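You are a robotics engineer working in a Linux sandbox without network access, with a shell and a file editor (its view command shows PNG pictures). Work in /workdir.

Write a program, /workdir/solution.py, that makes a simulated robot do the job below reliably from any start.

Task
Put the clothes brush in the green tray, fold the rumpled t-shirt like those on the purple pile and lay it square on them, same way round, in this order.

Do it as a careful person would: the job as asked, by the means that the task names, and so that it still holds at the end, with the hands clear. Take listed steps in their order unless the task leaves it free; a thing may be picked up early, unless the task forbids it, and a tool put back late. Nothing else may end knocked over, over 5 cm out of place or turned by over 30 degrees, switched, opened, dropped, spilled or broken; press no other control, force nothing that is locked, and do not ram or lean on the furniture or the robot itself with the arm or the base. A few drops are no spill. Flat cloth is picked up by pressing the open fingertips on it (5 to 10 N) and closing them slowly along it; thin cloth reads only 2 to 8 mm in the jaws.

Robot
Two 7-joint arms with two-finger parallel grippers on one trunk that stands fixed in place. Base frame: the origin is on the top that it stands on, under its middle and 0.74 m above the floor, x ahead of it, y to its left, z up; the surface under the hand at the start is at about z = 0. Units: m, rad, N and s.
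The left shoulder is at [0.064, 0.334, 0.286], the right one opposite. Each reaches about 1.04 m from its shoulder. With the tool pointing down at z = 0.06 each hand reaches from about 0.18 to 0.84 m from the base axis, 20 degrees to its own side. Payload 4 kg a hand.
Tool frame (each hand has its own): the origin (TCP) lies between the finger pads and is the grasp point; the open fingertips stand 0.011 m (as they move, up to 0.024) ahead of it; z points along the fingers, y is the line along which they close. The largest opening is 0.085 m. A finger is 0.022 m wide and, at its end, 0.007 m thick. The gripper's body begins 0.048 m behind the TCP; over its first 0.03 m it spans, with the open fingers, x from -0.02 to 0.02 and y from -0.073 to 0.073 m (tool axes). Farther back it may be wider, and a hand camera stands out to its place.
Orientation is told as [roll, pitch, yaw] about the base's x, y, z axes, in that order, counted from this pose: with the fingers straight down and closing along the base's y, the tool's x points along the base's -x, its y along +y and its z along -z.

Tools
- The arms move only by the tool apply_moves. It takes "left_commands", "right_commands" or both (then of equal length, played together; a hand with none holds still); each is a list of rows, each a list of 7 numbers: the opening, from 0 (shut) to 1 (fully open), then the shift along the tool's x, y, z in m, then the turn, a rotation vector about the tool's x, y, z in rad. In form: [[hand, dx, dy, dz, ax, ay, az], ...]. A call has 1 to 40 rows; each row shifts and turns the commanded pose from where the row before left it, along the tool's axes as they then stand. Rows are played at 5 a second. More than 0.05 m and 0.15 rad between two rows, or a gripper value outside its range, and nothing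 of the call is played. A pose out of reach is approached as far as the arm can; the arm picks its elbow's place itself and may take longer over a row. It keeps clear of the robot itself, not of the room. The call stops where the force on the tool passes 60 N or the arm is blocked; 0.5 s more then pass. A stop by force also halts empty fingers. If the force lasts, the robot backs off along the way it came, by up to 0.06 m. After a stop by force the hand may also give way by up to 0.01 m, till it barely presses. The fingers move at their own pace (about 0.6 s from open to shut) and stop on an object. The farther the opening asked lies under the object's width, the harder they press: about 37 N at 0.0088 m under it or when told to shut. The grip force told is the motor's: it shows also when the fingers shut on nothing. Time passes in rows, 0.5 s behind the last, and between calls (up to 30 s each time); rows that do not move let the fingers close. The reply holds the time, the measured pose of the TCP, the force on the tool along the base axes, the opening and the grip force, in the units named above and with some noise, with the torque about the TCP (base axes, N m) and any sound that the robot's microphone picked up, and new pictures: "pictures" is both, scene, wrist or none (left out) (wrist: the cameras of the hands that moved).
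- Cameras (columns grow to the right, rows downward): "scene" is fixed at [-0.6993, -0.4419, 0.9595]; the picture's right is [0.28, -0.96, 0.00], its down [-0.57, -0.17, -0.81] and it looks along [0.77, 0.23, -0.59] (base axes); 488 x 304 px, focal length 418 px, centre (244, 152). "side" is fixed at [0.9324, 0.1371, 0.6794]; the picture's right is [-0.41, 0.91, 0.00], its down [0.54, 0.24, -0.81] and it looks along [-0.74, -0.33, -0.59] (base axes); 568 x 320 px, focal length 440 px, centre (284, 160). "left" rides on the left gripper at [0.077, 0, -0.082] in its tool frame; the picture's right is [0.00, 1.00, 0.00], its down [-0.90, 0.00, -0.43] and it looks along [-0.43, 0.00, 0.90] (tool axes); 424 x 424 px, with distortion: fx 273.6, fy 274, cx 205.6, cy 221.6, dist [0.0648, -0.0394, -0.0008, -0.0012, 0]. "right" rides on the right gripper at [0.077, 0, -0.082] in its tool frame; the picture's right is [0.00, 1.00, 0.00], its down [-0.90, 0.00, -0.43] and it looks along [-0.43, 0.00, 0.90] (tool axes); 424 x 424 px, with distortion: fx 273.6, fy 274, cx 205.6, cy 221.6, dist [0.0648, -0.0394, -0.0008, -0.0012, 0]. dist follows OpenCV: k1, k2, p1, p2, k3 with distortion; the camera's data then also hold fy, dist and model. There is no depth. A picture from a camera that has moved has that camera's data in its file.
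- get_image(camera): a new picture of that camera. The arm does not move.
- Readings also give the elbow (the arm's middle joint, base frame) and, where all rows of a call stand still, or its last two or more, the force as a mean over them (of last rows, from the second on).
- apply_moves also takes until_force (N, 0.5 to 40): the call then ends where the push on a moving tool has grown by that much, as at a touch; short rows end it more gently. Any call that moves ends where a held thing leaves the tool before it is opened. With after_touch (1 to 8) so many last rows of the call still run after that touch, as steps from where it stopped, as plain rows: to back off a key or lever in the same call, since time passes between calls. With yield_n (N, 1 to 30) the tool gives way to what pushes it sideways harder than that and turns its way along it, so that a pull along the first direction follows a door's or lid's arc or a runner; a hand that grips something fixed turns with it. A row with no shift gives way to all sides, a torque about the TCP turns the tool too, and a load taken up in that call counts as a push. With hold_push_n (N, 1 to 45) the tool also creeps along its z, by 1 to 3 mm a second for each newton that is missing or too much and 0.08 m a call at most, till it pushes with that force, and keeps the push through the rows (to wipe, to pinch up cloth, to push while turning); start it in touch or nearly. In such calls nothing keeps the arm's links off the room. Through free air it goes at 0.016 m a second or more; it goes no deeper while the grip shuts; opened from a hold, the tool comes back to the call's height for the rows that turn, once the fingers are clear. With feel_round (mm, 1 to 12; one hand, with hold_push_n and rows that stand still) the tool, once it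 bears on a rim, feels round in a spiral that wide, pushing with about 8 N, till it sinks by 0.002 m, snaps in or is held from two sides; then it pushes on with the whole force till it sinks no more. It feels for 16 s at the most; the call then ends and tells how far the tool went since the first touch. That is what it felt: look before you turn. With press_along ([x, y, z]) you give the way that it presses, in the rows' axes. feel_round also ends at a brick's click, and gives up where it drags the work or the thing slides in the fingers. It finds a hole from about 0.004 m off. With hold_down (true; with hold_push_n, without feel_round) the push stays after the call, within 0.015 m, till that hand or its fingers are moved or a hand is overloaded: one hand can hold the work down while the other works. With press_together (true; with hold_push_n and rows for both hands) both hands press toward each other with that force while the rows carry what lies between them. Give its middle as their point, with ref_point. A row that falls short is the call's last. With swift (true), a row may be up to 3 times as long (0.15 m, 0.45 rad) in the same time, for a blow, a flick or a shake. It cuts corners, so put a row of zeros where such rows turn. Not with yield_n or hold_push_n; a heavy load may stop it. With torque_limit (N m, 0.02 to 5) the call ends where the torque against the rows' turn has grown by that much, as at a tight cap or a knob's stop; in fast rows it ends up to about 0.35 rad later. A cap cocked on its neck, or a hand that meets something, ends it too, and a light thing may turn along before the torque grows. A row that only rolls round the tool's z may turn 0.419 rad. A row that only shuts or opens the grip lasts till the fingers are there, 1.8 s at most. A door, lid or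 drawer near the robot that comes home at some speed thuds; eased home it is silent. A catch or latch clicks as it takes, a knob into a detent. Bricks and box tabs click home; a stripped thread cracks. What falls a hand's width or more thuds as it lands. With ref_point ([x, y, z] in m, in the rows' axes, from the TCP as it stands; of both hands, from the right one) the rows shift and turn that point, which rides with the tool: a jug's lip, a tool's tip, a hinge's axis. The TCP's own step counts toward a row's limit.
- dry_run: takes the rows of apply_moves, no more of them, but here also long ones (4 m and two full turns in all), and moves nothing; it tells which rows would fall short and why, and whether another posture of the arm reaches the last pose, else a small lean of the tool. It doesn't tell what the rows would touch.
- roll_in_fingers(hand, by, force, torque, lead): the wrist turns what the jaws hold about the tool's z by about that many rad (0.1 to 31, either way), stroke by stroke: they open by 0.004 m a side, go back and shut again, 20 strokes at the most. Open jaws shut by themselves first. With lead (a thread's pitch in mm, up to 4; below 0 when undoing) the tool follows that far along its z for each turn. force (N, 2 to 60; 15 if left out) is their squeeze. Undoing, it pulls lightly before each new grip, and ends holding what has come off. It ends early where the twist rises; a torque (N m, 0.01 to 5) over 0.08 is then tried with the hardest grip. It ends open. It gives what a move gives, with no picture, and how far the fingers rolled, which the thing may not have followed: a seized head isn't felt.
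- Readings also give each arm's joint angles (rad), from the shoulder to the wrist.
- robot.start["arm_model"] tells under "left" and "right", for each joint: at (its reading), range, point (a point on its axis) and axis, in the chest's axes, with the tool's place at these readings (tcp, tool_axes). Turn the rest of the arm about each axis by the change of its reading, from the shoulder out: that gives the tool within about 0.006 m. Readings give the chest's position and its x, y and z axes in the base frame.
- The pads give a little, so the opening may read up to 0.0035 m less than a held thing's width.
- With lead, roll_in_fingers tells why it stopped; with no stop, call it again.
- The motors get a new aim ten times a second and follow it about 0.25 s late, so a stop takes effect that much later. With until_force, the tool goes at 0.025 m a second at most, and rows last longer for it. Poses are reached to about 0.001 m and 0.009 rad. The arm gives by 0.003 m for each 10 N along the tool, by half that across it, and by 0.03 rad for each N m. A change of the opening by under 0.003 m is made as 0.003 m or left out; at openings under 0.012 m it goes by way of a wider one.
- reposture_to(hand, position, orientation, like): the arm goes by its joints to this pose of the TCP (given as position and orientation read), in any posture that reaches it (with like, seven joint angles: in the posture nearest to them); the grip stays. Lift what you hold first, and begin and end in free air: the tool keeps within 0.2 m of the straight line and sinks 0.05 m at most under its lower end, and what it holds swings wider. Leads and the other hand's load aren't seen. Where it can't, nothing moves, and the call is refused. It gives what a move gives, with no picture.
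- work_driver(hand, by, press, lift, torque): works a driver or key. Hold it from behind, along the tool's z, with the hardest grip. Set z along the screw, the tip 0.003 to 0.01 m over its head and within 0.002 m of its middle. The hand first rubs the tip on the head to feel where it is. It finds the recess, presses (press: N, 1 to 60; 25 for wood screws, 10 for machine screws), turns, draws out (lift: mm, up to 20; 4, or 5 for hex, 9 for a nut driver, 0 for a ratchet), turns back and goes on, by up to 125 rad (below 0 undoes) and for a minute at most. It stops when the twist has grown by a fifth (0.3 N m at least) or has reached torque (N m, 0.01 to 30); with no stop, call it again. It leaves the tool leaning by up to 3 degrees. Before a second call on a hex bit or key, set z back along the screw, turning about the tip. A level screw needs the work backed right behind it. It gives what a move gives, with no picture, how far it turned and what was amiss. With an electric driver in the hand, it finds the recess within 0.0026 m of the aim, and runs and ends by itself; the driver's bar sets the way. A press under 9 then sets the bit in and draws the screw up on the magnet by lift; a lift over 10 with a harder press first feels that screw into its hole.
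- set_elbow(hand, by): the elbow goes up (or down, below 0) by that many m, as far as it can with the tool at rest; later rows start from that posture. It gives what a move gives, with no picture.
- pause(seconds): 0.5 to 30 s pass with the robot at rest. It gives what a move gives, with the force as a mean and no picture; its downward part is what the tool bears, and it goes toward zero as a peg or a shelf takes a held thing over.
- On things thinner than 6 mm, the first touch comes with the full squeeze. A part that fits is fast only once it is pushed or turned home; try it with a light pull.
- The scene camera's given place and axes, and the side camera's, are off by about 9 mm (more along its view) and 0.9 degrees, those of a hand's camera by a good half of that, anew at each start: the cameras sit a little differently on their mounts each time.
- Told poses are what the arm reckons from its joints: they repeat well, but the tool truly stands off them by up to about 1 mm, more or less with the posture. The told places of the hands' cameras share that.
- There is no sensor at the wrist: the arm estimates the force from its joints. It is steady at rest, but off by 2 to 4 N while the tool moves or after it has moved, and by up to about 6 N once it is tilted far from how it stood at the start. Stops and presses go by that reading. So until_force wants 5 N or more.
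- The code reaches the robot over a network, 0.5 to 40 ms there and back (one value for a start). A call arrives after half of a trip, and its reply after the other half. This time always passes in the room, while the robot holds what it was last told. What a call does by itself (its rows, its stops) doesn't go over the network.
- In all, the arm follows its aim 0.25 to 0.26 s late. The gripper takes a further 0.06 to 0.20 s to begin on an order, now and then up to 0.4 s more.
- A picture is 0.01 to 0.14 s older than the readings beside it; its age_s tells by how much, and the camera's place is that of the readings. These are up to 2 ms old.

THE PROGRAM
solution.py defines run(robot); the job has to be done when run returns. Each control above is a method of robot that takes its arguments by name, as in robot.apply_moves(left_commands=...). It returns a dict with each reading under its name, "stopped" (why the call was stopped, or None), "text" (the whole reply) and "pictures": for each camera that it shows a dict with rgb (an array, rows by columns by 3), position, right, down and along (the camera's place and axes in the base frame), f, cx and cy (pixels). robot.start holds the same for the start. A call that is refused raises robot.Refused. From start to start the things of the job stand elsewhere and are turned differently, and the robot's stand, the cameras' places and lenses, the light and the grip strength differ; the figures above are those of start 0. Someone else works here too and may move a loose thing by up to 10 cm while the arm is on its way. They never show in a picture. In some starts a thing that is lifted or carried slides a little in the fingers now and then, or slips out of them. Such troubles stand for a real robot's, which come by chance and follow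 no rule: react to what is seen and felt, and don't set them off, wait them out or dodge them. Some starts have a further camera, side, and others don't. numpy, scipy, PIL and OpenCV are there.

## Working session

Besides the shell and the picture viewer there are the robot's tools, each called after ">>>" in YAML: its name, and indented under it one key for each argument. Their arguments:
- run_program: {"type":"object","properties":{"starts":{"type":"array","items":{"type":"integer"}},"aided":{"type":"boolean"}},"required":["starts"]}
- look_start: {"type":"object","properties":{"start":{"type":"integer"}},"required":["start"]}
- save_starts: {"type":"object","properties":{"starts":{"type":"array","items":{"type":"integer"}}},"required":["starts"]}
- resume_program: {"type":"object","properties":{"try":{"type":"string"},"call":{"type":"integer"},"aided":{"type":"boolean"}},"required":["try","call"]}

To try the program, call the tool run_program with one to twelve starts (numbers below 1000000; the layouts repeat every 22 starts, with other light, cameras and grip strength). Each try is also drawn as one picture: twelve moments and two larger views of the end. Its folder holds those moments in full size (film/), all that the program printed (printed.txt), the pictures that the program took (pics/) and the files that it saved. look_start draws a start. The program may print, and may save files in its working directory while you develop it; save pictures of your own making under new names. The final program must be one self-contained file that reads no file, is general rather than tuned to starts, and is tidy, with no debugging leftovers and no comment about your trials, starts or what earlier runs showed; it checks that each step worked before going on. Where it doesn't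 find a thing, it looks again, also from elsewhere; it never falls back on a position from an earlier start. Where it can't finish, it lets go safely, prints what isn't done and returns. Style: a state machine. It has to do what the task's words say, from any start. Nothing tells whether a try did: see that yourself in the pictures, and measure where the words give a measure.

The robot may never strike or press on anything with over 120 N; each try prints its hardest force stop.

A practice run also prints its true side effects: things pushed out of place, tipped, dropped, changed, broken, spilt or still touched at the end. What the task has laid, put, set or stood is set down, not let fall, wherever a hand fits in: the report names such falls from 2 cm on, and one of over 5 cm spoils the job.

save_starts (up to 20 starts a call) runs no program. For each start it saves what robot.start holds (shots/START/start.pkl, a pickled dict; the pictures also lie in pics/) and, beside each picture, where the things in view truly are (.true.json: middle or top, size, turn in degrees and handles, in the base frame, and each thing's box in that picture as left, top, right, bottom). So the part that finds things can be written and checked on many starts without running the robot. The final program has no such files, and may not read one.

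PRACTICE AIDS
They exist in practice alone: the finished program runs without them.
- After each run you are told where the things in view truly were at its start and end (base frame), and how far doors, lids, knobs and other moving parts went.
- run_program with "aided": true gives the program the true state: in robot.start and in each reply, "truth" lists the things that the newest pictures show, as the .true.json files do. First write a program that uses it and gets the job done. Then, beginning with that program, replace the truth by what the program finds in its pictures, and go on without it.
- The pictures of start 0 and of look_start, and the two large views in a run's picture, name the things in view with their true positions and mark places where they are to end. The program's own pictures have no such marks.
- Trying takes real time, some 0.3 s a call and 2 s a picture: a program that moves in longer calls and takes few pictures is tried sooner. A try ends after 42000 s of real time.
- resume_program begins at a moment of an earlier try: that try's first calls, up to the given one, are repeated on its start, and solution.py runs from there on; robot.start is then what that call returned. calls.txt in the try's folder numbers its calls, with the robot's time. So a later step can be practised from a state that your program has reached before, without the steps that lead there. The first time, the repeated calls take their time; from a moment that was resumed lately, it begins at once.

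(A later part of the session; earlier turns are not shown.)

View /workdir/tmp/a.png

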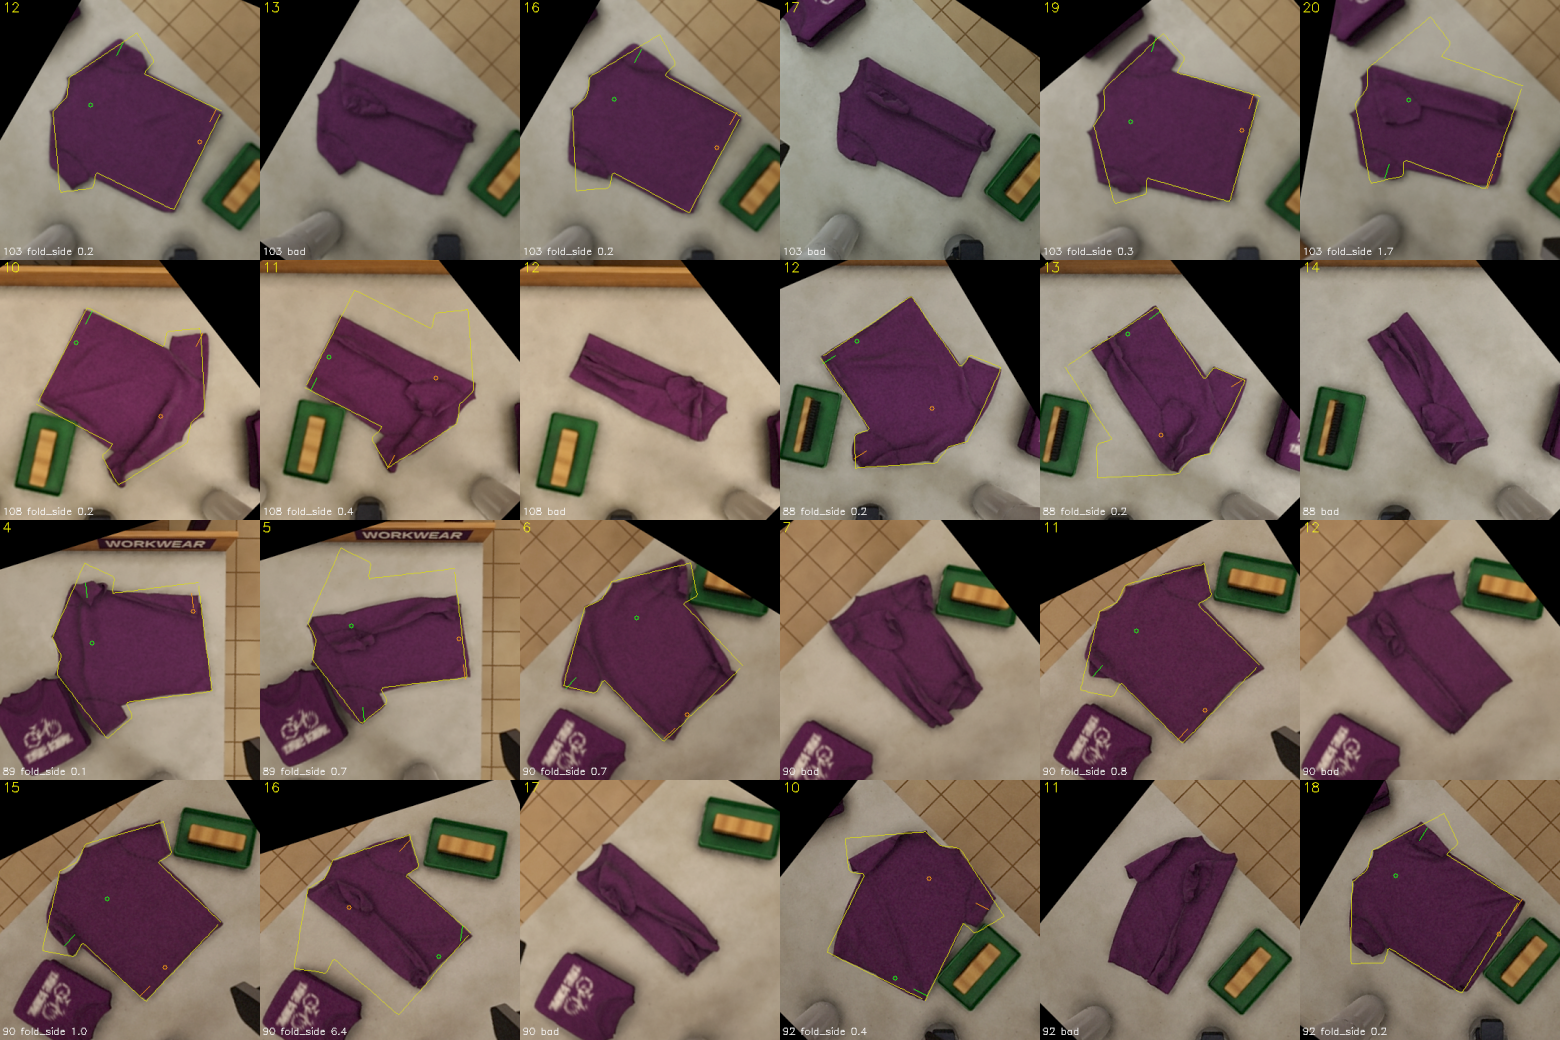

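```bash
cd /workdir && wc -l dev/src/*.py && cat dev/src/10_geometry.py dev/src/20_arms.py
```

```text
  167 dev/src/10_geometry.py
  271 dev/src/20_arms.py
  307 dev/src/30_sight.py
  214 dev/src/40_shirt.py
  116 dev/src/45_paths.py
   34 dev/src/48_brush.py
  319 dev/src/50_plans.py
  421 dev/src/60_job.py
 1849 total
"""Put the clothes brush in the green tray, then fold the t-shirt and lay it on its pile.

Points and directions on the table are complex numbers, x + iy in the base frame.
The job itself is the state machine `Job` at the end of this file.
"""
from dataclasses import dataclass, replace

import cv2
import numpy as np
from scipy import ndimage
from scipy.spatial.transform import Rotation, Slerp


class Setback(Exception):
    """A step did not work out; the job lets go, looks again and carries on."""


# ----------------------------------------------------------------------------- plane geometry

CELL = 0.004
CORNER = -0.5 - 1.1j
GRID = CORNER + CELL * (np.arange(400)[:, None] + 1j * np.arange(550))


def unit(z):
    return z / np.maximum(np.abs(z), 1e-9)


def dot(a, b):
    return (np.conj(a) * b).real


def cross(a, b):
    """Positive where b points to the left of a."""
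    return (np.conj(a) * b).imag


def mirror(z, point, along):
    return point + along ** 2 * np.conj(z - point)


def off_segment(z, a, b):
    share = np.clip(dot(b - a, z - a) / np.maximum(np.abs(b - a) ** 2, 1e-9), 0, 1)
    return np.abs(z - a - share * (b - a))


def ramp(value, good, bad):
    """A cost that is 0 up to `good` and passes 1 at `bad`."""
    return np.clip((value - good) / (bad - good), 0, None) ** 2


def xyz(z, height):
    return np.stack(np.broadcast_arrays(np.real(z), np.imag(z), height), -1)


def flat(position):
    return position[..., 0] + 1j * position[..., 1]


def cell(z):
    index = (np.asarray(z) - CORNER) / CELL + (0.5 + 0.5j)
    return (np.clip(index.real, 0, GRID.shape[0] - 1).astype(int),
            np.clip(index.imag, 0, GRID.shape[1] - 1).astype(int))


def at(field, z):
    return field[cell(z)]


def between_cells(field, z):
    index = (z - CORNER) / CELL
    return ndimage.map_coordinates(field, [index.real, index.imag], order=1, mode="nearest")


def outside(mask):
    """Signed distance to the mask's edge, negative within it."""
    def depth(region):
        steps = cv2.distanceTransform(region.astype(np.uint8), cv2.DIST_L2, cv2.DIST_MASK_PRECISE)
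        return np.clip(steps - 0.5, 0, 500) * CELL
    return depth(~mask) - depth(mask)


def drawn(polygon):
    """The cells whose centres lie in the polygon."""
    index = (polygon - CORNER) / CELL
    low = np.maximum(np.floor([index.real.min(), index.imag.min()]), 0).astype(int)
    high = np.maximum(np.ceil([index.real.max(), index.imag.max()]) + 1, 0).astype(int)
    window = slice(low[0], high[0]), slice(low[1], high[1])
    spokes = polygon[:, None, None] - GRID[window]
    mask = np.zeros(GRID.shape, bool)
    mask[window] = np.abs(np.angle(np.roll(spokes, -1, 0) * np.conj(spokes)).sum(0)) > np.pi
    return mask


def opened(mask, radius):
    return outside(outside(mask) < -radius) < radius


def closed(mask, radius):
    return ~opened(~mask, radius)


def area(mask):
    return mask.sum() * CELL ** 2


def patches(mask, least):
    """The connected parts of a mask that have at least this area, largest first."""
    labels, _ = ndimage.label(mask)
    sizes = np.bincount(labels.ravel())[1:] * CELL ** 2
    return [labels == k + 1 for k in np.argsort(-sizes) if sizes[k] >= least]


def border(mask):
    contours, _ = cv2.findContours(mask.astype(np.uint8), cv2.RETR_EXTERNAL, cv2.CHAIN_APPROX_NONE)
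    contour = max(contours, key=len)[:, 0]
    return GRID[contour[:, 1], contour[:, 0]]


def hull(points):
    """The convex hull, anticlockwise."""
    return points[cv2.convexHull(np.float32(xyz(points, 0)[:, :2]), returnPoints=False)[:, 0]]


def spaced(polygon, count):
    """So many points, evenly spread round a closed polygon."""
    ring = np.append(polygon, polygon[0])
    way = np.append(0, np.cumsum(np.abs(np.diff(ring))))
    return np.interp(np.arange(count) * way[-1] / count, way, ring)


@dataclass
class Box:
    """A rectangle on the table; `along` is the unit direction of its length."""
    centre: complex
    along: complex
    length: float
    width: float

    @classmethod
    def around(cls, mask):
        centre, size, degrees = cv2.minAreaRect(np.float32(xyz(GRID[mask], 0)[:, :2]))
        along = np.exp(1j * np.radians(degrees + (0 if size[0] > size[1] else 90)))
        return cls(complex(*centre), along, max(size) + CELL / 2, min(size) + CELL / 2)

    def corners(self, margin=0.0):
        ends, sides = np.array([1, 1, -1, -1]), np.array([-1j, 1j, 1j, -1j])
        return self.centre + self.along * (ends * (self.length / 2 + margin) + sides * (self.width / 2 + margin))

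    def mask(self, margin=0.0):
        return drawn(self.corners(margin))


def minimise(cost, guesses, spread, keep=6, rounds=16, trials=48):
    """Refine the best guesses (rows of parameters) by a shrinking random search."""
    rng = np.random.default_rng(0)
    best = guesses[np.argsort(cost(guesses))[:keep]]
    for scale in np.geomspace(1, 0.06, rounds):
        steps = rng.normal(size=(len(best), trials, len(spread))) * scale * np.asarray(spread)
        steps[:, 0] = 0
        tried = best[:, None] + steps
        costs = cost(tried.reshape(-1, len(spread))).reshape(len(best), trials)
        best = tried[np.arange(len(best)), costs.argmin(1)]
    costs = costs.min(1)
    return best[costs.argmin()], costs.min()


# ----------------------------------------------------------------------------- the arms

HANDS = ("left", "right")
OTHER = {"left": "right", "right": "left"}
SIDE = {"left": 1, "right": -1}
BASE = {"left": 0.06 + 0.33j, "right": 0.06 - 0.33j}
JOINT_SIGNS = {"left": np.array([-1, 1, 1, 1, 1, 1, 1]), "right": np.array([1, 1, -1, 1, -1, 1, -1])}
SHOULDER_HEIGHT, UPPER_ARM, FOREARM, WRIST_TO_TCP = 0.2857, 0.4208, 0.3143, 0.3095
FULL_OPENING, FINGER_WIDTH = 0.085, 0.022
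CAMERA_IN_TOOL = np.array([0.077, 0, -0.082])
CAMERA_PITCH = 0.446
HALF_TURN = np.diag([-1.0, -1, 1])
POINTING_DOWN = np.diag([-1.0, 1, -1])
# Balls that cover the wrist, the gripper and its camera (tool frame), and the mast: x, y, z, radius.
HAND_BALLS = np.array([[0, 0, -0.24, 0.048], [0, 0, -0.17, 0.045], [-0.01, 0, -0.11, 0.046],
                       [0.055, 0.022, -0.155, 0.025], [0.055, -0.022, -0.155, 0.025], [0.08, 0, -0.095, 0.027],
                       [0, 0.04, -0.06, 0.03], [0, -0.04, -0.06, 0.03],
                       [0, 0.025, 0.005, 0.014], [0, -0.025, 0.005, 0.014]])
FINGER_BALLS = 2  # the last ones
MAST_BALLS = np.linspace([0, 0, 0.02, 0.052], [-0.15, 0, 0.9, 0.035], 14)


def turn_about(axis, angle):
    """Rotation matrices about x (0), y (1) or z (2)."""
    matrix = np.zeros(np.shape(angle) + (3, 3))
    i, j = (axis + 1) % 3, (axis + 2) % 3
    matrix[..., axis, axis] = 1
    matrix[..., i, i] = matrix[..., j, j] = np.cos(angle)
    matrix[..., j, i] = np.sin(angle)
    matrix[..., i, j] = -np.sin(angle)
    return matrix


def tool_axes(yaw, lean=0j):
    """Fingers down with the camera towards `yaw`, then tipped towards `lean` by its length."""
    towards = np.angle(lean)
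    return (turn_about(2, towards) @ turn_about(1, -np.abs(lean)) @ turn_about(2, yaw - towards)
            @ HALF_TURN @ POINTING_DOWN)


def angles_between(axes, other_axes):
    return np.arccos(np.clip(((axes * other_axes).sum((-1, -2)) - 1) / 2, -1, 1))


def forward(hand, joints):
    """Elbow, wrist, TCP and tool axes at these joint angles."""
    q = np.moveaxis(joints, -1, 0)
    axes = turn_about(2, q[0]) @ turn_about(1, q[1])
    elbow = xyz(BASE[hand], SHOULDER_HEIGHT) + UPPER_ARM * axes[..., 2]
    axes = axes @ turn_about(2, q[2]) @ turn_about(1, q[3])
    wrist = elbow + FOREARM * axes[..., 2]
    axes = axes @ turn_about(2, q[4]) @ turn_about(1, q[5]) @ turn_about(2, q[6]) @ HALF_TURN
    return elbow, wrist, wrist + WRIST_TO_TCP * axes[..., 2], axes


def posture(hand, position, axes):
    """Joint angles for a pose with the elbow up, and their strain: over 1 is out of reach."""
    wrist = position - WRIST_TO_TCP * axes[..., 2] - xyz(BASE[hand], SHOULDER_HEIGHT)
    reach = np.linalg.norm(wrist, axis=-1)
    swing = np.angle(flat(wrist))
    bend = np.arccos(np.clip((reach ** 2 - UPPER_ARM ** 2 - FOREARM ** 2) / (2 * UPPER_ARM * FOREARM), -1, 1))
    lift = (np.arctan2(np.abs(flat(wrist)), wrist[..., 2])
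            - np.arctan2(FOREARM * np.sin(bend), UPPER_ARM + FOREARM * np.cos(bend)))
    rest = turn_about(1, -lift - bend) @ turn_about(2, -swing) @ axes @ HALF_TURN
    twist = np.arctan2(rest[..., 1, 2], rest[..., 0, 2])
    nod = np.arccos(np.clip(rest[..., 2, 2], -1, 1))
    roll = np.arctan2(rest[..., 2, 1], -rest[..., 2, 0])
    strain = (ramp(reach, 0.70, 0.729) + ramp(reach, 0.29, 0.255) + ramp(np.abs(flat(wrist)), 0.1, 0.04)
              + ramp(np.abs(swing), 1.9, 2.6) + ramp(np.abs(twist), 1.0, 2.0) + ramp(nod, 1.78, 1.98)
              + ramp(nod, 0.45, 0.15) + ramp(np.abs(roll), 2.1, 2.8) + ramp(lift, -0.15, -0.6))
    return np.stack([swing, lift, 0 * swing, bend, twist, nod, roll], -1), strain


def lean_table():
    """The outward lean of the tool that an arm needs, by distance and height in centimetres."""
    distance, height, lean = np.meshgrid(np.arange(56) / 50, np.arange(41) / 50, np.linspace(-0.9, 1.5, 41),
                                         indexing="ij")
    _, strain = posture("left", xyz(BASE["left"] + distance, height), tool_axes(0.0, lean + 0j))
    best = lean[0, 0][(lean ** 2 + 2 * strain).argmin(-1)]
    return ndimage.gaussian_filter(best, 0.8, mode="nearest")


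LEAN_TABLE = lean_table()


def easy_lean(hand, point, height):
    outward = point - BASE[hand]
    return unit(outward) * ndimage.map_coordinates(LEAN_TABLE, [np.abs(outward) * 50, height * 50], order=1,
                                                   mode="nearest")


def through(keys, steps):
    """Rows that run evenly from each key row to the next, in so many steps for each."""
    keys = np.array(keys, float)
    return np.vstack([keys[:1]] + [np.linspace(a, b, n + 1)[1:] for a, b, n in zip(keys[:-1], keys[1:], steps)])


def body(hand, joints, slack=0.0):
    """Balls that cover an arm. `slack` allows for the elbow, whose place the arm picks itself."""
    elbow, wrist, tcp, axes = forward(hand, joints)
    shoulder = xyz(BASE[hand], SHOULDER_HEIGHT) + 0 * elbow
    play = slack * np.sin(joints[..., 3] / 2)
    links = [(shoulder * [1, 1, share], 0.05) for share in (0.1, 0.4, 0.7, 1)]
    links += [(shoulder + share * (elbow - shoulder), 0.052 + share * play) for share in (0.2, 0.4, 0.6, 0.8, 1)]
    links += [(wrist + share * (elbow - wrist), 0.05 + share * play) for share in (0.75, 0.5, 0.25, 0)]
    links += [(tcp + axes @ ball[:3], ball[3]) for ball in HAND_BALLS]
    return np.stack([np.concatenate([centre, (radius + 0 * play)[..., None]], -1) for centre, radius in links], -2)


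def gap_between(balls, other_balls):
    a, b = np.float32(balls[..., :, None, :]), np.float32(other_balls[..., None, :, :])
    squares = sum((a[..., k] - b[..., k]) ** 2 for k in range(3))
    return (np.sqrt(squares) - a[..., 3] - b[..., 3]).min((-1, -2))


def parked(hand):
    """A pose above the arm's own base, off to its side."""
    outward = np.exp(1j * SIDE[hand])
    return xyz(BASE[hand] + 0.3 * outward, 0.46), tool_axes(np.angle(outward), 0.35 * outward)


class Arms:
    """Plays paths of absolute poses, and keeps the arms off each other and off the site."""

    ELBOW_SLACK = 0.04

    def __init__(self, robot, site):
        self.robot, self.site, self.reply = robot, site, robot.start
        self.pose = {hand: self.measured(hand) for hand in HANDS}
        self.opening = {hand: self.width(hand) for hand in HANDS}

    def measured(self, hand):
        axes = Rotation.from_euler("xyz", self.reply[hand + "_orientation"]).as_matrix() @ POINTING_DOWN
        return np.array(self.reply[hand + "_position"]), axes

    def joints(self, hand):
        return np.array(self.reply[hand + "_joint angles"]) * JOINT_SIGNS[hand]

    def width(self, hand):
        return self.reply[hand + "_grip_width"]

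    def holds(self, hand):
        """Whether the fingers were told to shut and have something between them."""
        return self.opening[hand] < 0.027 and self.width(hand) > self.opening[hand] + 0.001

    def play(self, paths, opening=None, **options):
        """Follow {hand: (positions, axes)} with {hand: a width, or one for each row}; tell why it stopped."""
        count = len(next(iter(paths.values()))[0])
        for first in range(0, count, 40):
            commands = {}
            for hand, (positions, axes) in paths.items():
                widths = np.broadcast_to((opening or {}).get(hand, self.opening[hand]), count)
                rows = commands[hand + "_commands"] = []
                for k in range(first, min(first + 40, count)):
                    position, frame = self.pose[hand]
                    rows.append([min(float(widths[k]) / FULL_OPENING, 1.0),
                                 *(frame.T @ (positions[k] - position)).tolist(),
                                 *Rotation.from_matrix(frame.T @ axes[k]).as_rotvec().tolist()])
                    self.pose[hand], self.opening[hand] = (positions[k], axes[k]), widths[k]
            missed = self.send(commands, options)
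            if self.reply["stopped"]:
                return self.reply["stopped"]
            if missed > 0.025:
                return "a pose was out of reach"
        return None

    def send(self, commands, options):
        """Make one call, and return how far the hands ended from their aims."""
        try:
            self.reply = self.robot.apply_moves(**commands, **options)
        except self.robot.Refused as refusal:
            self.pose = {hand: self.measured(hand) for hand in HANDS}
            raise Setback(f"a move was refused ({refusal})") from refusal
        return self.note_misses()

    def note_misses(self):
        worst = 0.0
        for hand in HANDS:
            position, axes = self.measured(hand)
            missed = np.linalg.norm(position - self.pose[hand][0])
            if missed > 0.008 or angles_between(axes, self.pose[hand][1]) > 0.04 or self.reply["stopped"]:
                self.pose[hand] = position, axes
            worst = max(worst, missed)
        return worst

    def follow(self, paths, opening=None, **options):
        """Like play, but a stop is a setback."""
        stopped = self.play(paths, opening, **options)
        if stopped:
            raise Setback(stopped)

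    def straight(self, shifts, step=0.04, rows=1):
        """Paths that shift the hands by {hand: vector} without turning them."""
        rows = int(max([rows] + [np.ceil(np.linalg.norm(shift) / step) for shift in shifts.values()]))
        return {hand: (self.pose[hand][0] + np.arange(1, rows + 1)[:, None] / rows * np.asarray(shift),
                       [self.pose[hand][1]] * rows) for hand, shift in shifts.items()}

    def set_fingers(self, hands, width):
        self.follow(self.straight(dict.fromkeys(hands, np.zeros(3))), dict.fromkeys(hands, width))

    def trace(self, paths, step, **options):
        """Run from where the hands are through {hand: (positions, axes)}, by at most `step` a row."""
        swift = step > 0.045
        paths = {hand: [np.concatenate([[now], later]) for now, later in zip(self.pose[hand], path)]
                 for hand, path in paths.items()}
        effort = np.max([np.hypot(np.linalg.norm(np.diff(positions, axis=0), axis=1) / step,
                                  angles_between(axes[1:], axes[:-1]) / (0.25 if swift else 0.135))
                         for positions, axes in paths.values()], 0)
        effort = np.append(0, np.cumsum(effort + 1e-6))
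        moments = np.linspace(0, effort[-1], int(np.ceil(effort[-1])) + 1)[1:]
        self.follow({hand: (np.stack([np.interp(moments, effort, column) for column in positions.T], -1),
                            Slerp(effort, Rotation.from_matrix(axes))(moments).as_matrix())
                     for hand, (positions, axes) in paths.items()}, swift=swift, **options)

    def rise(self, hands, height=0.16):
        """Take the hands straight up to this height."""
        shifts = {hand: [0, 0, height - self.pose[hand][0][2]] for hand in hands
                  if self.pose[hand][0][2] < height - 0.01}
        if shifts:
            self.play(self.straight(shifts))

    def travel(self, goals, opening=FULL_OPENING):
        """Go through free air to {hand: (position, axes)}; a hand without a goal parks. Empty hands open."""
        rests = {hand: posture(hand, *parked(hand))[0] for hand in HANDS}
        ends = {hand: posture(hand, *goals[hand])[0] if hand in goals else rests[hand] for hand in HANDS}
        routes = []
        for first, second in OTHER.items():
            last = [(second, ends[second]), (first, ends[first])]
            routes += [last, [(first, rests[first])] + last, [(first, rests[first]), (second, rests[second])] + last]
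        room, route = max(((self.room_on_the_way(route), route) for route in routes),
                          key=lambda entry: min(entry[0], 0.03) - 0.002 * len(entry[1]))
        if room < 0:
            raise Setback("there is no free way for the arms")
        for hand, joints in route:
            self.swing(hand, joints)
        exact = {hand: ([position], [axes]) for hand, (position, axes) in goals.items()}
        if exact:
            self.follow(exact, {hand: opening for hand in goals if not self.holds(hand)})

    def room_on_the_way(self, route):
        """The least room that the arms have if their joints move evenly, one arm at a time."""
        joints, room = {hand: self.joints(hand) for hand in HANDS}, np.inf
        for hand, end in route:
            path, joints[hand] = np.linspace(joints[hand], end, 16), end
            balls = body(hand, path)
            gaps = np.min([gap_between(balls, body(OTHER[hand], joints[OTHER[hand]])), self.site.gap(balls),
                           forward(hand, path)[2][:, 2] - 0.07], 0)
            room = min(room, gaps[1:].min() - min(gaps[0] - 0.005, 0))
        return room

    def swing(self, hand, end):
        """Take one arm to a posture by its joints, in legs that are nearly straight."""
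        start = self.joints(hand)
        if np.abs(end - start).max() < 0.05:
            return
        way = forward(hand, np.linspace(start, end, 9))[2]
        bow = np.linalg.norm(way - np.linspace(way[0], way[-1], 9), axis=1).max()
        for joints in np.linspace(start, end, int(np.sqrt(bow / 0.14)) + 2)[1:]:
            position, axes = forward(hand, joints)[2:]
            try:
                self.reply = self.robot.reposture_to(
                    hand=hand, position=position.tolist(), like=(joints * JOINT_SIGNS[hand]).tolist(),
                    orientation=Rotation.from_matrix(axes @ POINTING_DOWN.T).as_euler("xyz").tolist())
            except self.robot.Refused:
                steps = int(np.abs(joints - self.joints(hand)).sum() / 0.1) + 2
                self.follow({hand: forward(hand, np.linspace(self.joints(hand), joints, steps)[1:])[2:]}, swift=True)
                continue
            self.pose[hand] = position, axes
            if self.note_misses() > 0.025 or self.reply["stopped"]:
                raise Setback(self.reply["stopped"] or "a posture was not reached")
```

```bash
cd /workdir && cat dev/src/30_sight.py
```

```text
# ----------------------------------------------------------------------------- seeing

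UNSEEN, TABLE, FLOOR, PURPLE, GREEN, WOOD, ELSE = range(7)
WOODEN = (WOOD, FLOOR)  # pale wood has the colour of the floor
PILE_HEIGHT, TRAY_HEIGHT, BRUSH_HEIGHT, FURNITURE_HEIGHT = 0.062, 0.025, 0.034, 0.13
PILE_LENGTH, PILE_WIDTH, TRAY_LENGTH, TRAY_WIDTH = 0.229, 0.189, 0.212, 0.132
# A folded shirt from above, collar towards +x.
PILE_OUTLINE = np.array([-0.114 - 0.094j, 0.094 - 0.094j, 0.114 - 0.052j, 0.1, 0.114 + 0.052j, 0.094 + 0.094j,
                         -0.114 + 0.094j])
FREE_ROWS = 250  # the fingers cover the hand cameras' pictures below this row


def colours(rgb):
    """Warmth, greenness and brightness; the first two do not depend on the exposure."""
    red, green, blue = np.moveaxis(cv2.GaussianBlur(np.float32(rgb), (0, 0), 1.0) + 4, -1, 0)
    return np.log(red / blue), np.log(green * green / (red * blue)), (red + green + blue) / 3


def table_colour(pictures):
    """Warmth and greenness of the table, the least warm of the large bright surfaces."""
    warmth, greenness, brightness = np.concatenate([colours(p["rgb"][:FREE_ROWS]) for p in pictures], 1)
    bright = (brightness > 0.6 * np.percentile(brightness, 90)) & (np.abs(greenness) < 0.4) & (warmth > -0.3)
    table = bright & (np.abs(warmth - np.percentile(warmth[bright], 10)) < 0.08)
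    return np.median(warmth[table]), np.median(greenness[table])


class View:
    """A hand camera's picture, with each pixel sorted by what it shows."""

    def __init__(self, picture, robot_balls, finger_width, white, squint=0j):
        self.picture, self.position = picture, np.asarray(picture["position"])
        axes = np.array([picture["right"], picture["down"], picture["along"]])
        self.axes = Rotation.from_rotvec([squint.imag, squint.real, 0]).as_matrix().T @ axes
        warmth, greenness, brightness = colours(picture["rgb"])
        warmth, greenness = warmth - white[0], greenness - white[1]
        neutral = (np.abs(warmth) < 0.2) & (np.abs(greenness) < 0.2)
        self.light = brightness / (np.percentile(brightness[neutral], 90) if neutral.any() else 128)
        self.labels = np.select(
            [neutral & (self.light > 0.35),
             (greenness < -0.55) & (np.abs(warmth) < 0.45),
             greenness > 0.7,
             (warmth > 0.25) & (warmth < 0.76) & (np.abs(greenness - 0.1) < 0.2) & (self.light > 0.25),
             (warmth > 0.7) & (greenness > -0.1) & (self.light > 0.35)],
            [TABLE, PURPLE, GREEN, FLOOR, WOOD], ELSE).astype(np.uint8)
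        self.hide_robot(robot_balls, finger_width)

    def hide_robot(self, balls, finger_width):
        self.labels[-14:] = UNSEEN
        if finger_width > 0.08:
            self.labels[FREE_ROWS:, :118] = self.labels[FREE_ROWS:, 292:] = UNSEEN
        else:
            self.labels[FREE_ROWS - 10:] = UNSEEN
        for first, second in zip(balls[:-1], balls[1:]):
            for ball in np.linspace(first, second, 4) if np.linalg.norm(first - second) < 0.13 else [first]:
                offset = self.axes @ (ball[:3] - self.position)
                if offset[2] > 0.08 and np.hypot(*offset[:2]) < 1.3 * offset[2]:
                    radius = self.picture["f"] * (ball[3] + 0.008) * np.linalg.norm(offset) / offset[2] ** 2
                    cv2.circle(self.labels, [int(v) for v in self.pixels(ball[:3])], int(radius), UNSEEN, -1)

    def pixels(self, positions):
        offset = (positions - self.position) @ self.axes.T
        x, y = np.clip(np.moveaxis(offset[..., :2] / np.maximum(offset[..., 2:], 1e-3), -1, 0), -1.3, 1.3)
        k1, k2, p1, p2, k3 = self.picture.get("dist", np.zeros(5))
        r2 = x * x + y * y
        gain = 1 + r2 * (k1 + r2 * (k2 + r2 * k3))
        x, y = x * gain + 2 * p1 * x * y + p2 * (r2 + 2 * x * x), y * gain + p1 * (r2 + 2 * y * y) + 2 * p2 * x * y
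        return (np.float32(x * self.picture["f"] + self.picture["cx"]),
                np.float32(y * self.picture.get("fy", self.picture["f"]) + self.picture["cy"]))

    def from_above(self, height=0.0, image=None):
        """The labels (or another image of the picture's size) on the grid, at this height."""
        blend = cv2.INTER_NEAREST if image is None else cv2.INTER_LINEAR
        return cv2.remap(self.labels if image is None else image, *self.pixels(xyz(GRID, height)), blend)

    def shadow(self, box, height):
        """The cells that a box of this height covers or hides."""
        eye = flat(self.position)
        top = eye + (box.corners(0.012) - eye) * self.position[2] / (self.position[2] - height)
        return drawn(hull(np.append(box.corners(0.012), top)))


def merged(views, height=0.0):
    """Labels on the grid, each from the first view that sees the cell."""
    labels = np.zeros(GRID.shape, np.uint8)
    for view in views:
        labels = np.where(labels == UNSEEN, view.from_above(height), labels)
    return labels


def solid(mask, gap=0.014):
    """A mask with its print, holes and specks removed."""
    return opened(ndimage.binary_fill_holes(closed(ndimage.binary_opening(mask), gap)), 0.004)


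def squint_between(first, second):
    """A camera's error of aim, from two views straight down from one point with different yaw."""
    common = (np.abs(GRID - flat(first.position)) < 0.36)
    images = []
    for view in (first, second):
        common &= outside(view.from_above() == UNSEEN) > 0.04
        light = np.log(view.light)
        images.append(view.from_above(image=light - cv2.GaussianBlur(light, (0, 0), 8)))
    try:
        match, warp = cv2.findTransformECC(images[1], images[0], np.eye(2, 3, dtype=np.float32),
                                           cv2.MOTION_TRANSLATION, (3, 60, 1e-5), np.uint8(common), 5)
    except cv2.error:
        return 0j
    shift = CELL * complex(warp[1, 2], warp[0, 2])
    squint = shift / (first.position[2] * (flat(second.axes[0]) - flat(first.axes[0])))
    return squint if match > 0.6 and abs(squint) < 0.035 else 0j


def camera_pose(point, height, yaw, pitch=0.0):
    """The tool's pose that puts its camera there, looking down with the picture's top towards `yaw`."""
    axes = tool_axes(yaw, (CAMERA_PITCH + pitch) * np.exp(1j * np.asarray(yaw)))
    return xyz(point, height) - axes @ CAMERA_IN_TOOL, axes


class Eyes:
    """Takes the hand cameras to where they see what is asked for."""

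    def __init__(self, robot, arms):
        self.robot, self.arms = robot, arms
        self.white, self.squint = {}, dict.fromkeys(HANDS, 0j)

    def shoot(self, hand):
        balls = np.vstack([body(hand, self.arms.joints(hand))[:9], body(OTHER[hand], self.arms.joints(OTHER[hand])),
                           MAST_BALLS])
        return self.robot.get_image(camera=hand)["pictures"][hand], balls, self.arms.width(hand)

    def view(self, hand):
        return View(*self.shoot(hand), self.white[hand], self.squint[hand])

    def survey(self, distance=0.3):
        """Views all round both arms. The first two also tell each camera's colours and aim."""
        shots = {hand: [] for hand in HANDS}
        for swings, yaw in (((0.2, 0.2), 0.55), ((0.2, 0.2), -0.55), ((1.1, -0.4), 0), ((1.1, -1.1), 0),
                            ((-0.4, 1.1), 0), ((-1.1, 1.1), 0)):
            goals = {}
            for hand, swing, side in zip(HANDS, swings, (1, -1)):
                goals[hand] = camera_pose(BASE[hand] + distance * np.exp(1j * side * swing), 0.64,
                                          side * (swing + yaw))
            self.arms.travel(goals)
            for hand in HANDS:
                shots[hand].append(self.shoot(hand))
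        for hand in HANDS:
            self.white[hand] = table_colour([shot[0] for shot in shots[hand]])
            self.squint[hand] = squint_between(*[View(*shot, self.white[hand]) for shot in shots[hand][:2]])
        return [View(*shot, self.white[hand], self.squint[hand]) for hand in HANDS for shot in shots[hand]]

    def look(self, points, height=0.66, unlike=()):
        """One view that shows as many of the points as can be, from elsewhere than the views `unlike`."""
        points = np.atleast_1d(points)
        points = points[::len(points) // 80 + 1]
        distance, swing, yaw, pitch = (values.ravel() for values in np.meshgrid(
            np.arange(0.18, 0.8, 0.05), np.arange(-1.5, 1.55, 0.15), [-0.5, 0, 0.5], [-0.15, 0, 0.2]))
        options = []
        for hand in HANDS:
            eye = BASE[hand] + distance * np.exp(1j * swing)
            positions, axes = camera_pose(eye, height, swing + yaw, pitch)
            joints, strain = posture(hand, positions, axes)
            rays = (xyz(points, 0) - xyz(eye, height)[:, None]) @ axes @ turn_about(1, -CAMERA_PITCH)
            up, side = rays[..., 0] / rays[..., 2], np.abs(rays[..., 1] / rays[..., 2])
            missed = np.minimum(ramp(up, 0.55, 0.8) + ramp(up, 0.08, -0.1) + ramp(side, 0.5, 0.74), 1).mean(1)
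            behind = np.minimum(ramp(off_segment(BASE[OTHER[hand]], eye[:, None], points), 0.12, 0.05), 1).mean(1)
            cost = 6 * (missed + behind) + 2 * strain + np.abs(points.mean() - eye) / height
            for view in unlike:
                cost += 3 * (np.abs(flat(view.position) - eye) < 0.12)
            balls = body(hand, joints, Arms.ELBOW_SLACK)
            room = np.minimum(self.arms.site.gap(balls),
                              gap_between(balls, body(OTHER[hand], posture(OTHER[hand], *parked(OTHER[hand]))[0])))
            best = np.argmin(cost + 99 * (room < 0.04))
            options.append((cost[best] + 4 * self.arms.holds(hand), hand, positions[best], axes[best]))
        _, hand, position, axes = min(options, key=lambda option: option[0])
        self.arms.travel({hand: (position, axes)})
        return self.view(hand)


def fit_outline(outline, mask, unseen, near, search, along=0j):
    """Where, near a point, the points of an outline lie best on a mask's edge: centre, direction and misfit.

    If `along` is given, the direction is roughly that.
    """
    distance, seen = outside(mask), outside(unseen) > 0.012

    def misfit(params):
        place, turn = params[:, :1] + 1j * params[:, 1:2], np.exp(1j * params[:, 2:])
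        edge, inner = (place + turn * outline * scale for scale in (1, 0.6))
        return (np.where(at(seen, edge), np.minimum(np.abs(between_cells(distance, edge)), 0.014), 0.012).mean(1)
                + 0.03 * (at(seen, inner) & ~at(mask, inner)).mean(1)
                + 0.004 * abs(along) * ramp(np.abs(np.angle(turn[:, 0] * np.conj(along))), 0.6, 1.2))

    guesses = np.random.default_rng(0).uniform(-1, 1, (3000, 3)) * [search, search, np.pi] + [near.real, near.imag, 0]
    (x, y, angle), cost = minimise(misfit, guesses, [0.012, 0.012, 0.12], keep=8)
    return complex(x, y), np.exp(1j * angle), cost


def find_tray(views, within):
    """The green tray's rim, or None."""
    labels = merged(views, TRAY_HEIGHT - 0.004)
    rim = Box(0j, 1, TRAY_LENGTH, TRAY_WIDTH)
    for patch in patches(solid(labels == GREEN, 0.03) & within, 0.015):
        centre, along, misfit = fit_outline(spaced(rim.corners(), 48), patch, labels == UNSEEN, GRID[patch].mean(), 0.03)
        if misfit < 0.006:
            return replace(rim, centre=centre, along=along)
    return None


def find_brush(views, within, height):
    """The brush's wooden back, taken to be at this height; or None."""
    labels = merged(views, height)
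    for patch in patches(opened(closed(np.isin(labels, WOODEN), 0.004), 0.004) & within, 0.0015):
        box = Box.around(patch)
        if 0.115 < box.length < 0.19 and box.width < 0.075 and np.mean(labels[patch] == WOOD) > 0.15:
            return box
    return None


def print_on(pile, labels):
    """The middle of the print that shows on the pile, or None."""
    emblem = pile.mask(-0.018) & np.isin(labels, (TABLE, ELSE))
    return GRID[emblem].mean() if area(emblem) > 3e-4 else None


def find_pile(views, near, search=0.12):
    """The pile near a point, with `along` towards its collar, and how ill the outline fits."""
    top, foot = merged(views, PILE_HEIGHT - 0.006), merged(views, 0.01)
    gap = 0.025 if area((top == WOOD) & (np.abs(GRID - near) < 0.12)) > 0.002 else 0.008
    purple = solid(np.isin(top, (PURPLE, WOOD)), gap) & solid(np.isin(foot, (PURPLE, WOOD, UNSEEN)), gap)
    outline = spaced(PILE_OUTLINE, 48)
    centre, along, misfit = fit_outline(outline, purple, top == UNSEEN, near, search)
    emblem = print_on(Box(centre, along, PILE_WIDTH, PILE_WIDTH), top)
    if emblem is not None and abs(centre - emblem) > 0.012:
        centre, along, misfit = fit_outline(outline, purple, top == UNSEEN, centre, 0.03, unit(centre - emblem))
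    return Box(centre, along, PILE_LENGTH, PILE_WIDTH), misfit


def pick_out_pile(views, within):
    """Of the purple things in view, the one that is squared up or has the brush on it; or None."""
    top, options = merged(views, PILE_HEIGHT), [(0.01, None)]
    for patch in patches(opened(solid(np.isin(top, (PURPLE, WOOD)) & within), 0.03), 0.02):
        if area(patch & (top == PURPLE)) > 0.012:
            near = GRID[patch].mean()
            pile, misfit = find_pile(sorted(views, key=lambda view: abs(flat(view.position) - near)), near, 0.2)
            options.append((misfit - 0.006 * (area(pile.mask() & (top == WOOD)) > 0.002), pile))
    return min(options, key=lambda option: option[0])[1]


class Site:
    """The table top and what stands on it."""

    def __init__(self):
        self.surface = np.zeros(GRID.shape, bool)
        self.obstacles = [(np.zeros(GRID.shape), FURNITURE_HEIGHT)]
        self.pile = self.tray = self.room = self.ease = None

    def chart(self, views):
        """Find the table top, and the furniture on and around it."""
        labels = np.array([view.from_above() for view in views])
        seen = (labels != UNSEEN).sum(0)

        def mostly(*kinds):
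            return np.isin(labels, kinds).sum(0) > 0.5 * seen

        things = solid(np.isin(labels, (PURPLE, GREEN)).sum(0) > 0.25 * seen, 0.035)
        robot = np.min([np.abs(GRID - point) for point in (0, *BASE.values())], 0) < 0.1
        tops = patches(opened(closed(mostly(TABLE) | things | robot, 0.015), 0.03), 0.2)
        bare = opened(mostly(TABLE), 0.015) & (tops[0] if tops else False)
        if area(bare) < 0.1:
            raise Setback("the table was not found")
        extent = drawn(hull(GRID[bare]))
        self.surface = tops[0] & extent
        furniture = opened(~self.surface & ~(mostly(FLOOR, TABLE) & ~extent), 0.008)
        self.obstacles = [(outside(furniture), FURNITURE_HEIGHT)]

    def within(self, margin=0.03):
        return outside(self.surface) < margin

    def arrange(self, pile, tray):
        """Note where the pile and the tray stand, and so where cloth may lie and hands may work."""
        self.pile, self.tray = pile, tray
        furniture, off_pile, off_tray = self.obstacles[0][0], outside(pile.mask(0.006)), outside(tray.mask())
        self.obstacles[1:] = [(off_pile, PILE_HEIGHT), (off_tray, BRUSH_HEIGHT + 0.004)]
        edge = -outside(self.surface)
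        self.room = np.min([edge + 0.015, furniture, off_pile, off_tray,
                            *(np.abs(GRID - point) - 0.055 for point in (0, *BASE.values()))], 0)
        cramped = (ramp(furniture, 0.11, 0.06) + ramp(off_pile, 0.06, 0.025) + ramp(off_tray, 0.05, 0.02)
                   + ramp(edge, 0.045, 0.015))
        self.ease = {}
        for hand, base in BASE.items():
            reach = np.abs(GRID - base)
            self.ease[hand] = np.minimum(9, cramped + ramp(reach, 0.66, 0.85) + ramp(reach, 0.28, 0.16)
                                         + ramp(off_segment(0, base, GRID), 0.18, 0.115)
                                         + ramp(off_segment(BASE[OTHER[hand]], base, GRID), 0.2, 0.13))

    def gap(self, balls):
        """The least room between an arm and the site, the mast or its own fixed column."""
        own = gap_between(balls[..., -len(HAND_BALLS):, :], balls[..., :4, :]) - 0.04
        balls = balls[..., 4:, :]
        cells, heights = cell(flat(balls)), balls[..., 2]
        gaps = np.min([np.hypot(np.maximum(distance[cells], 0), np.maximum(heights - height, 0))
                       for distance, height in self.obstacles], 0) - balls[..., 3]
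        gaps[..., -FINGER_BALLS:] += 0.02
        table = (heights - balls[..., 3])[..., :-FINGER_BALLS]
        return np.min([gaps.min(-1), table.min(-1), gap_between(balls, MAST_BALLS) - 0.01, own], 0)
```

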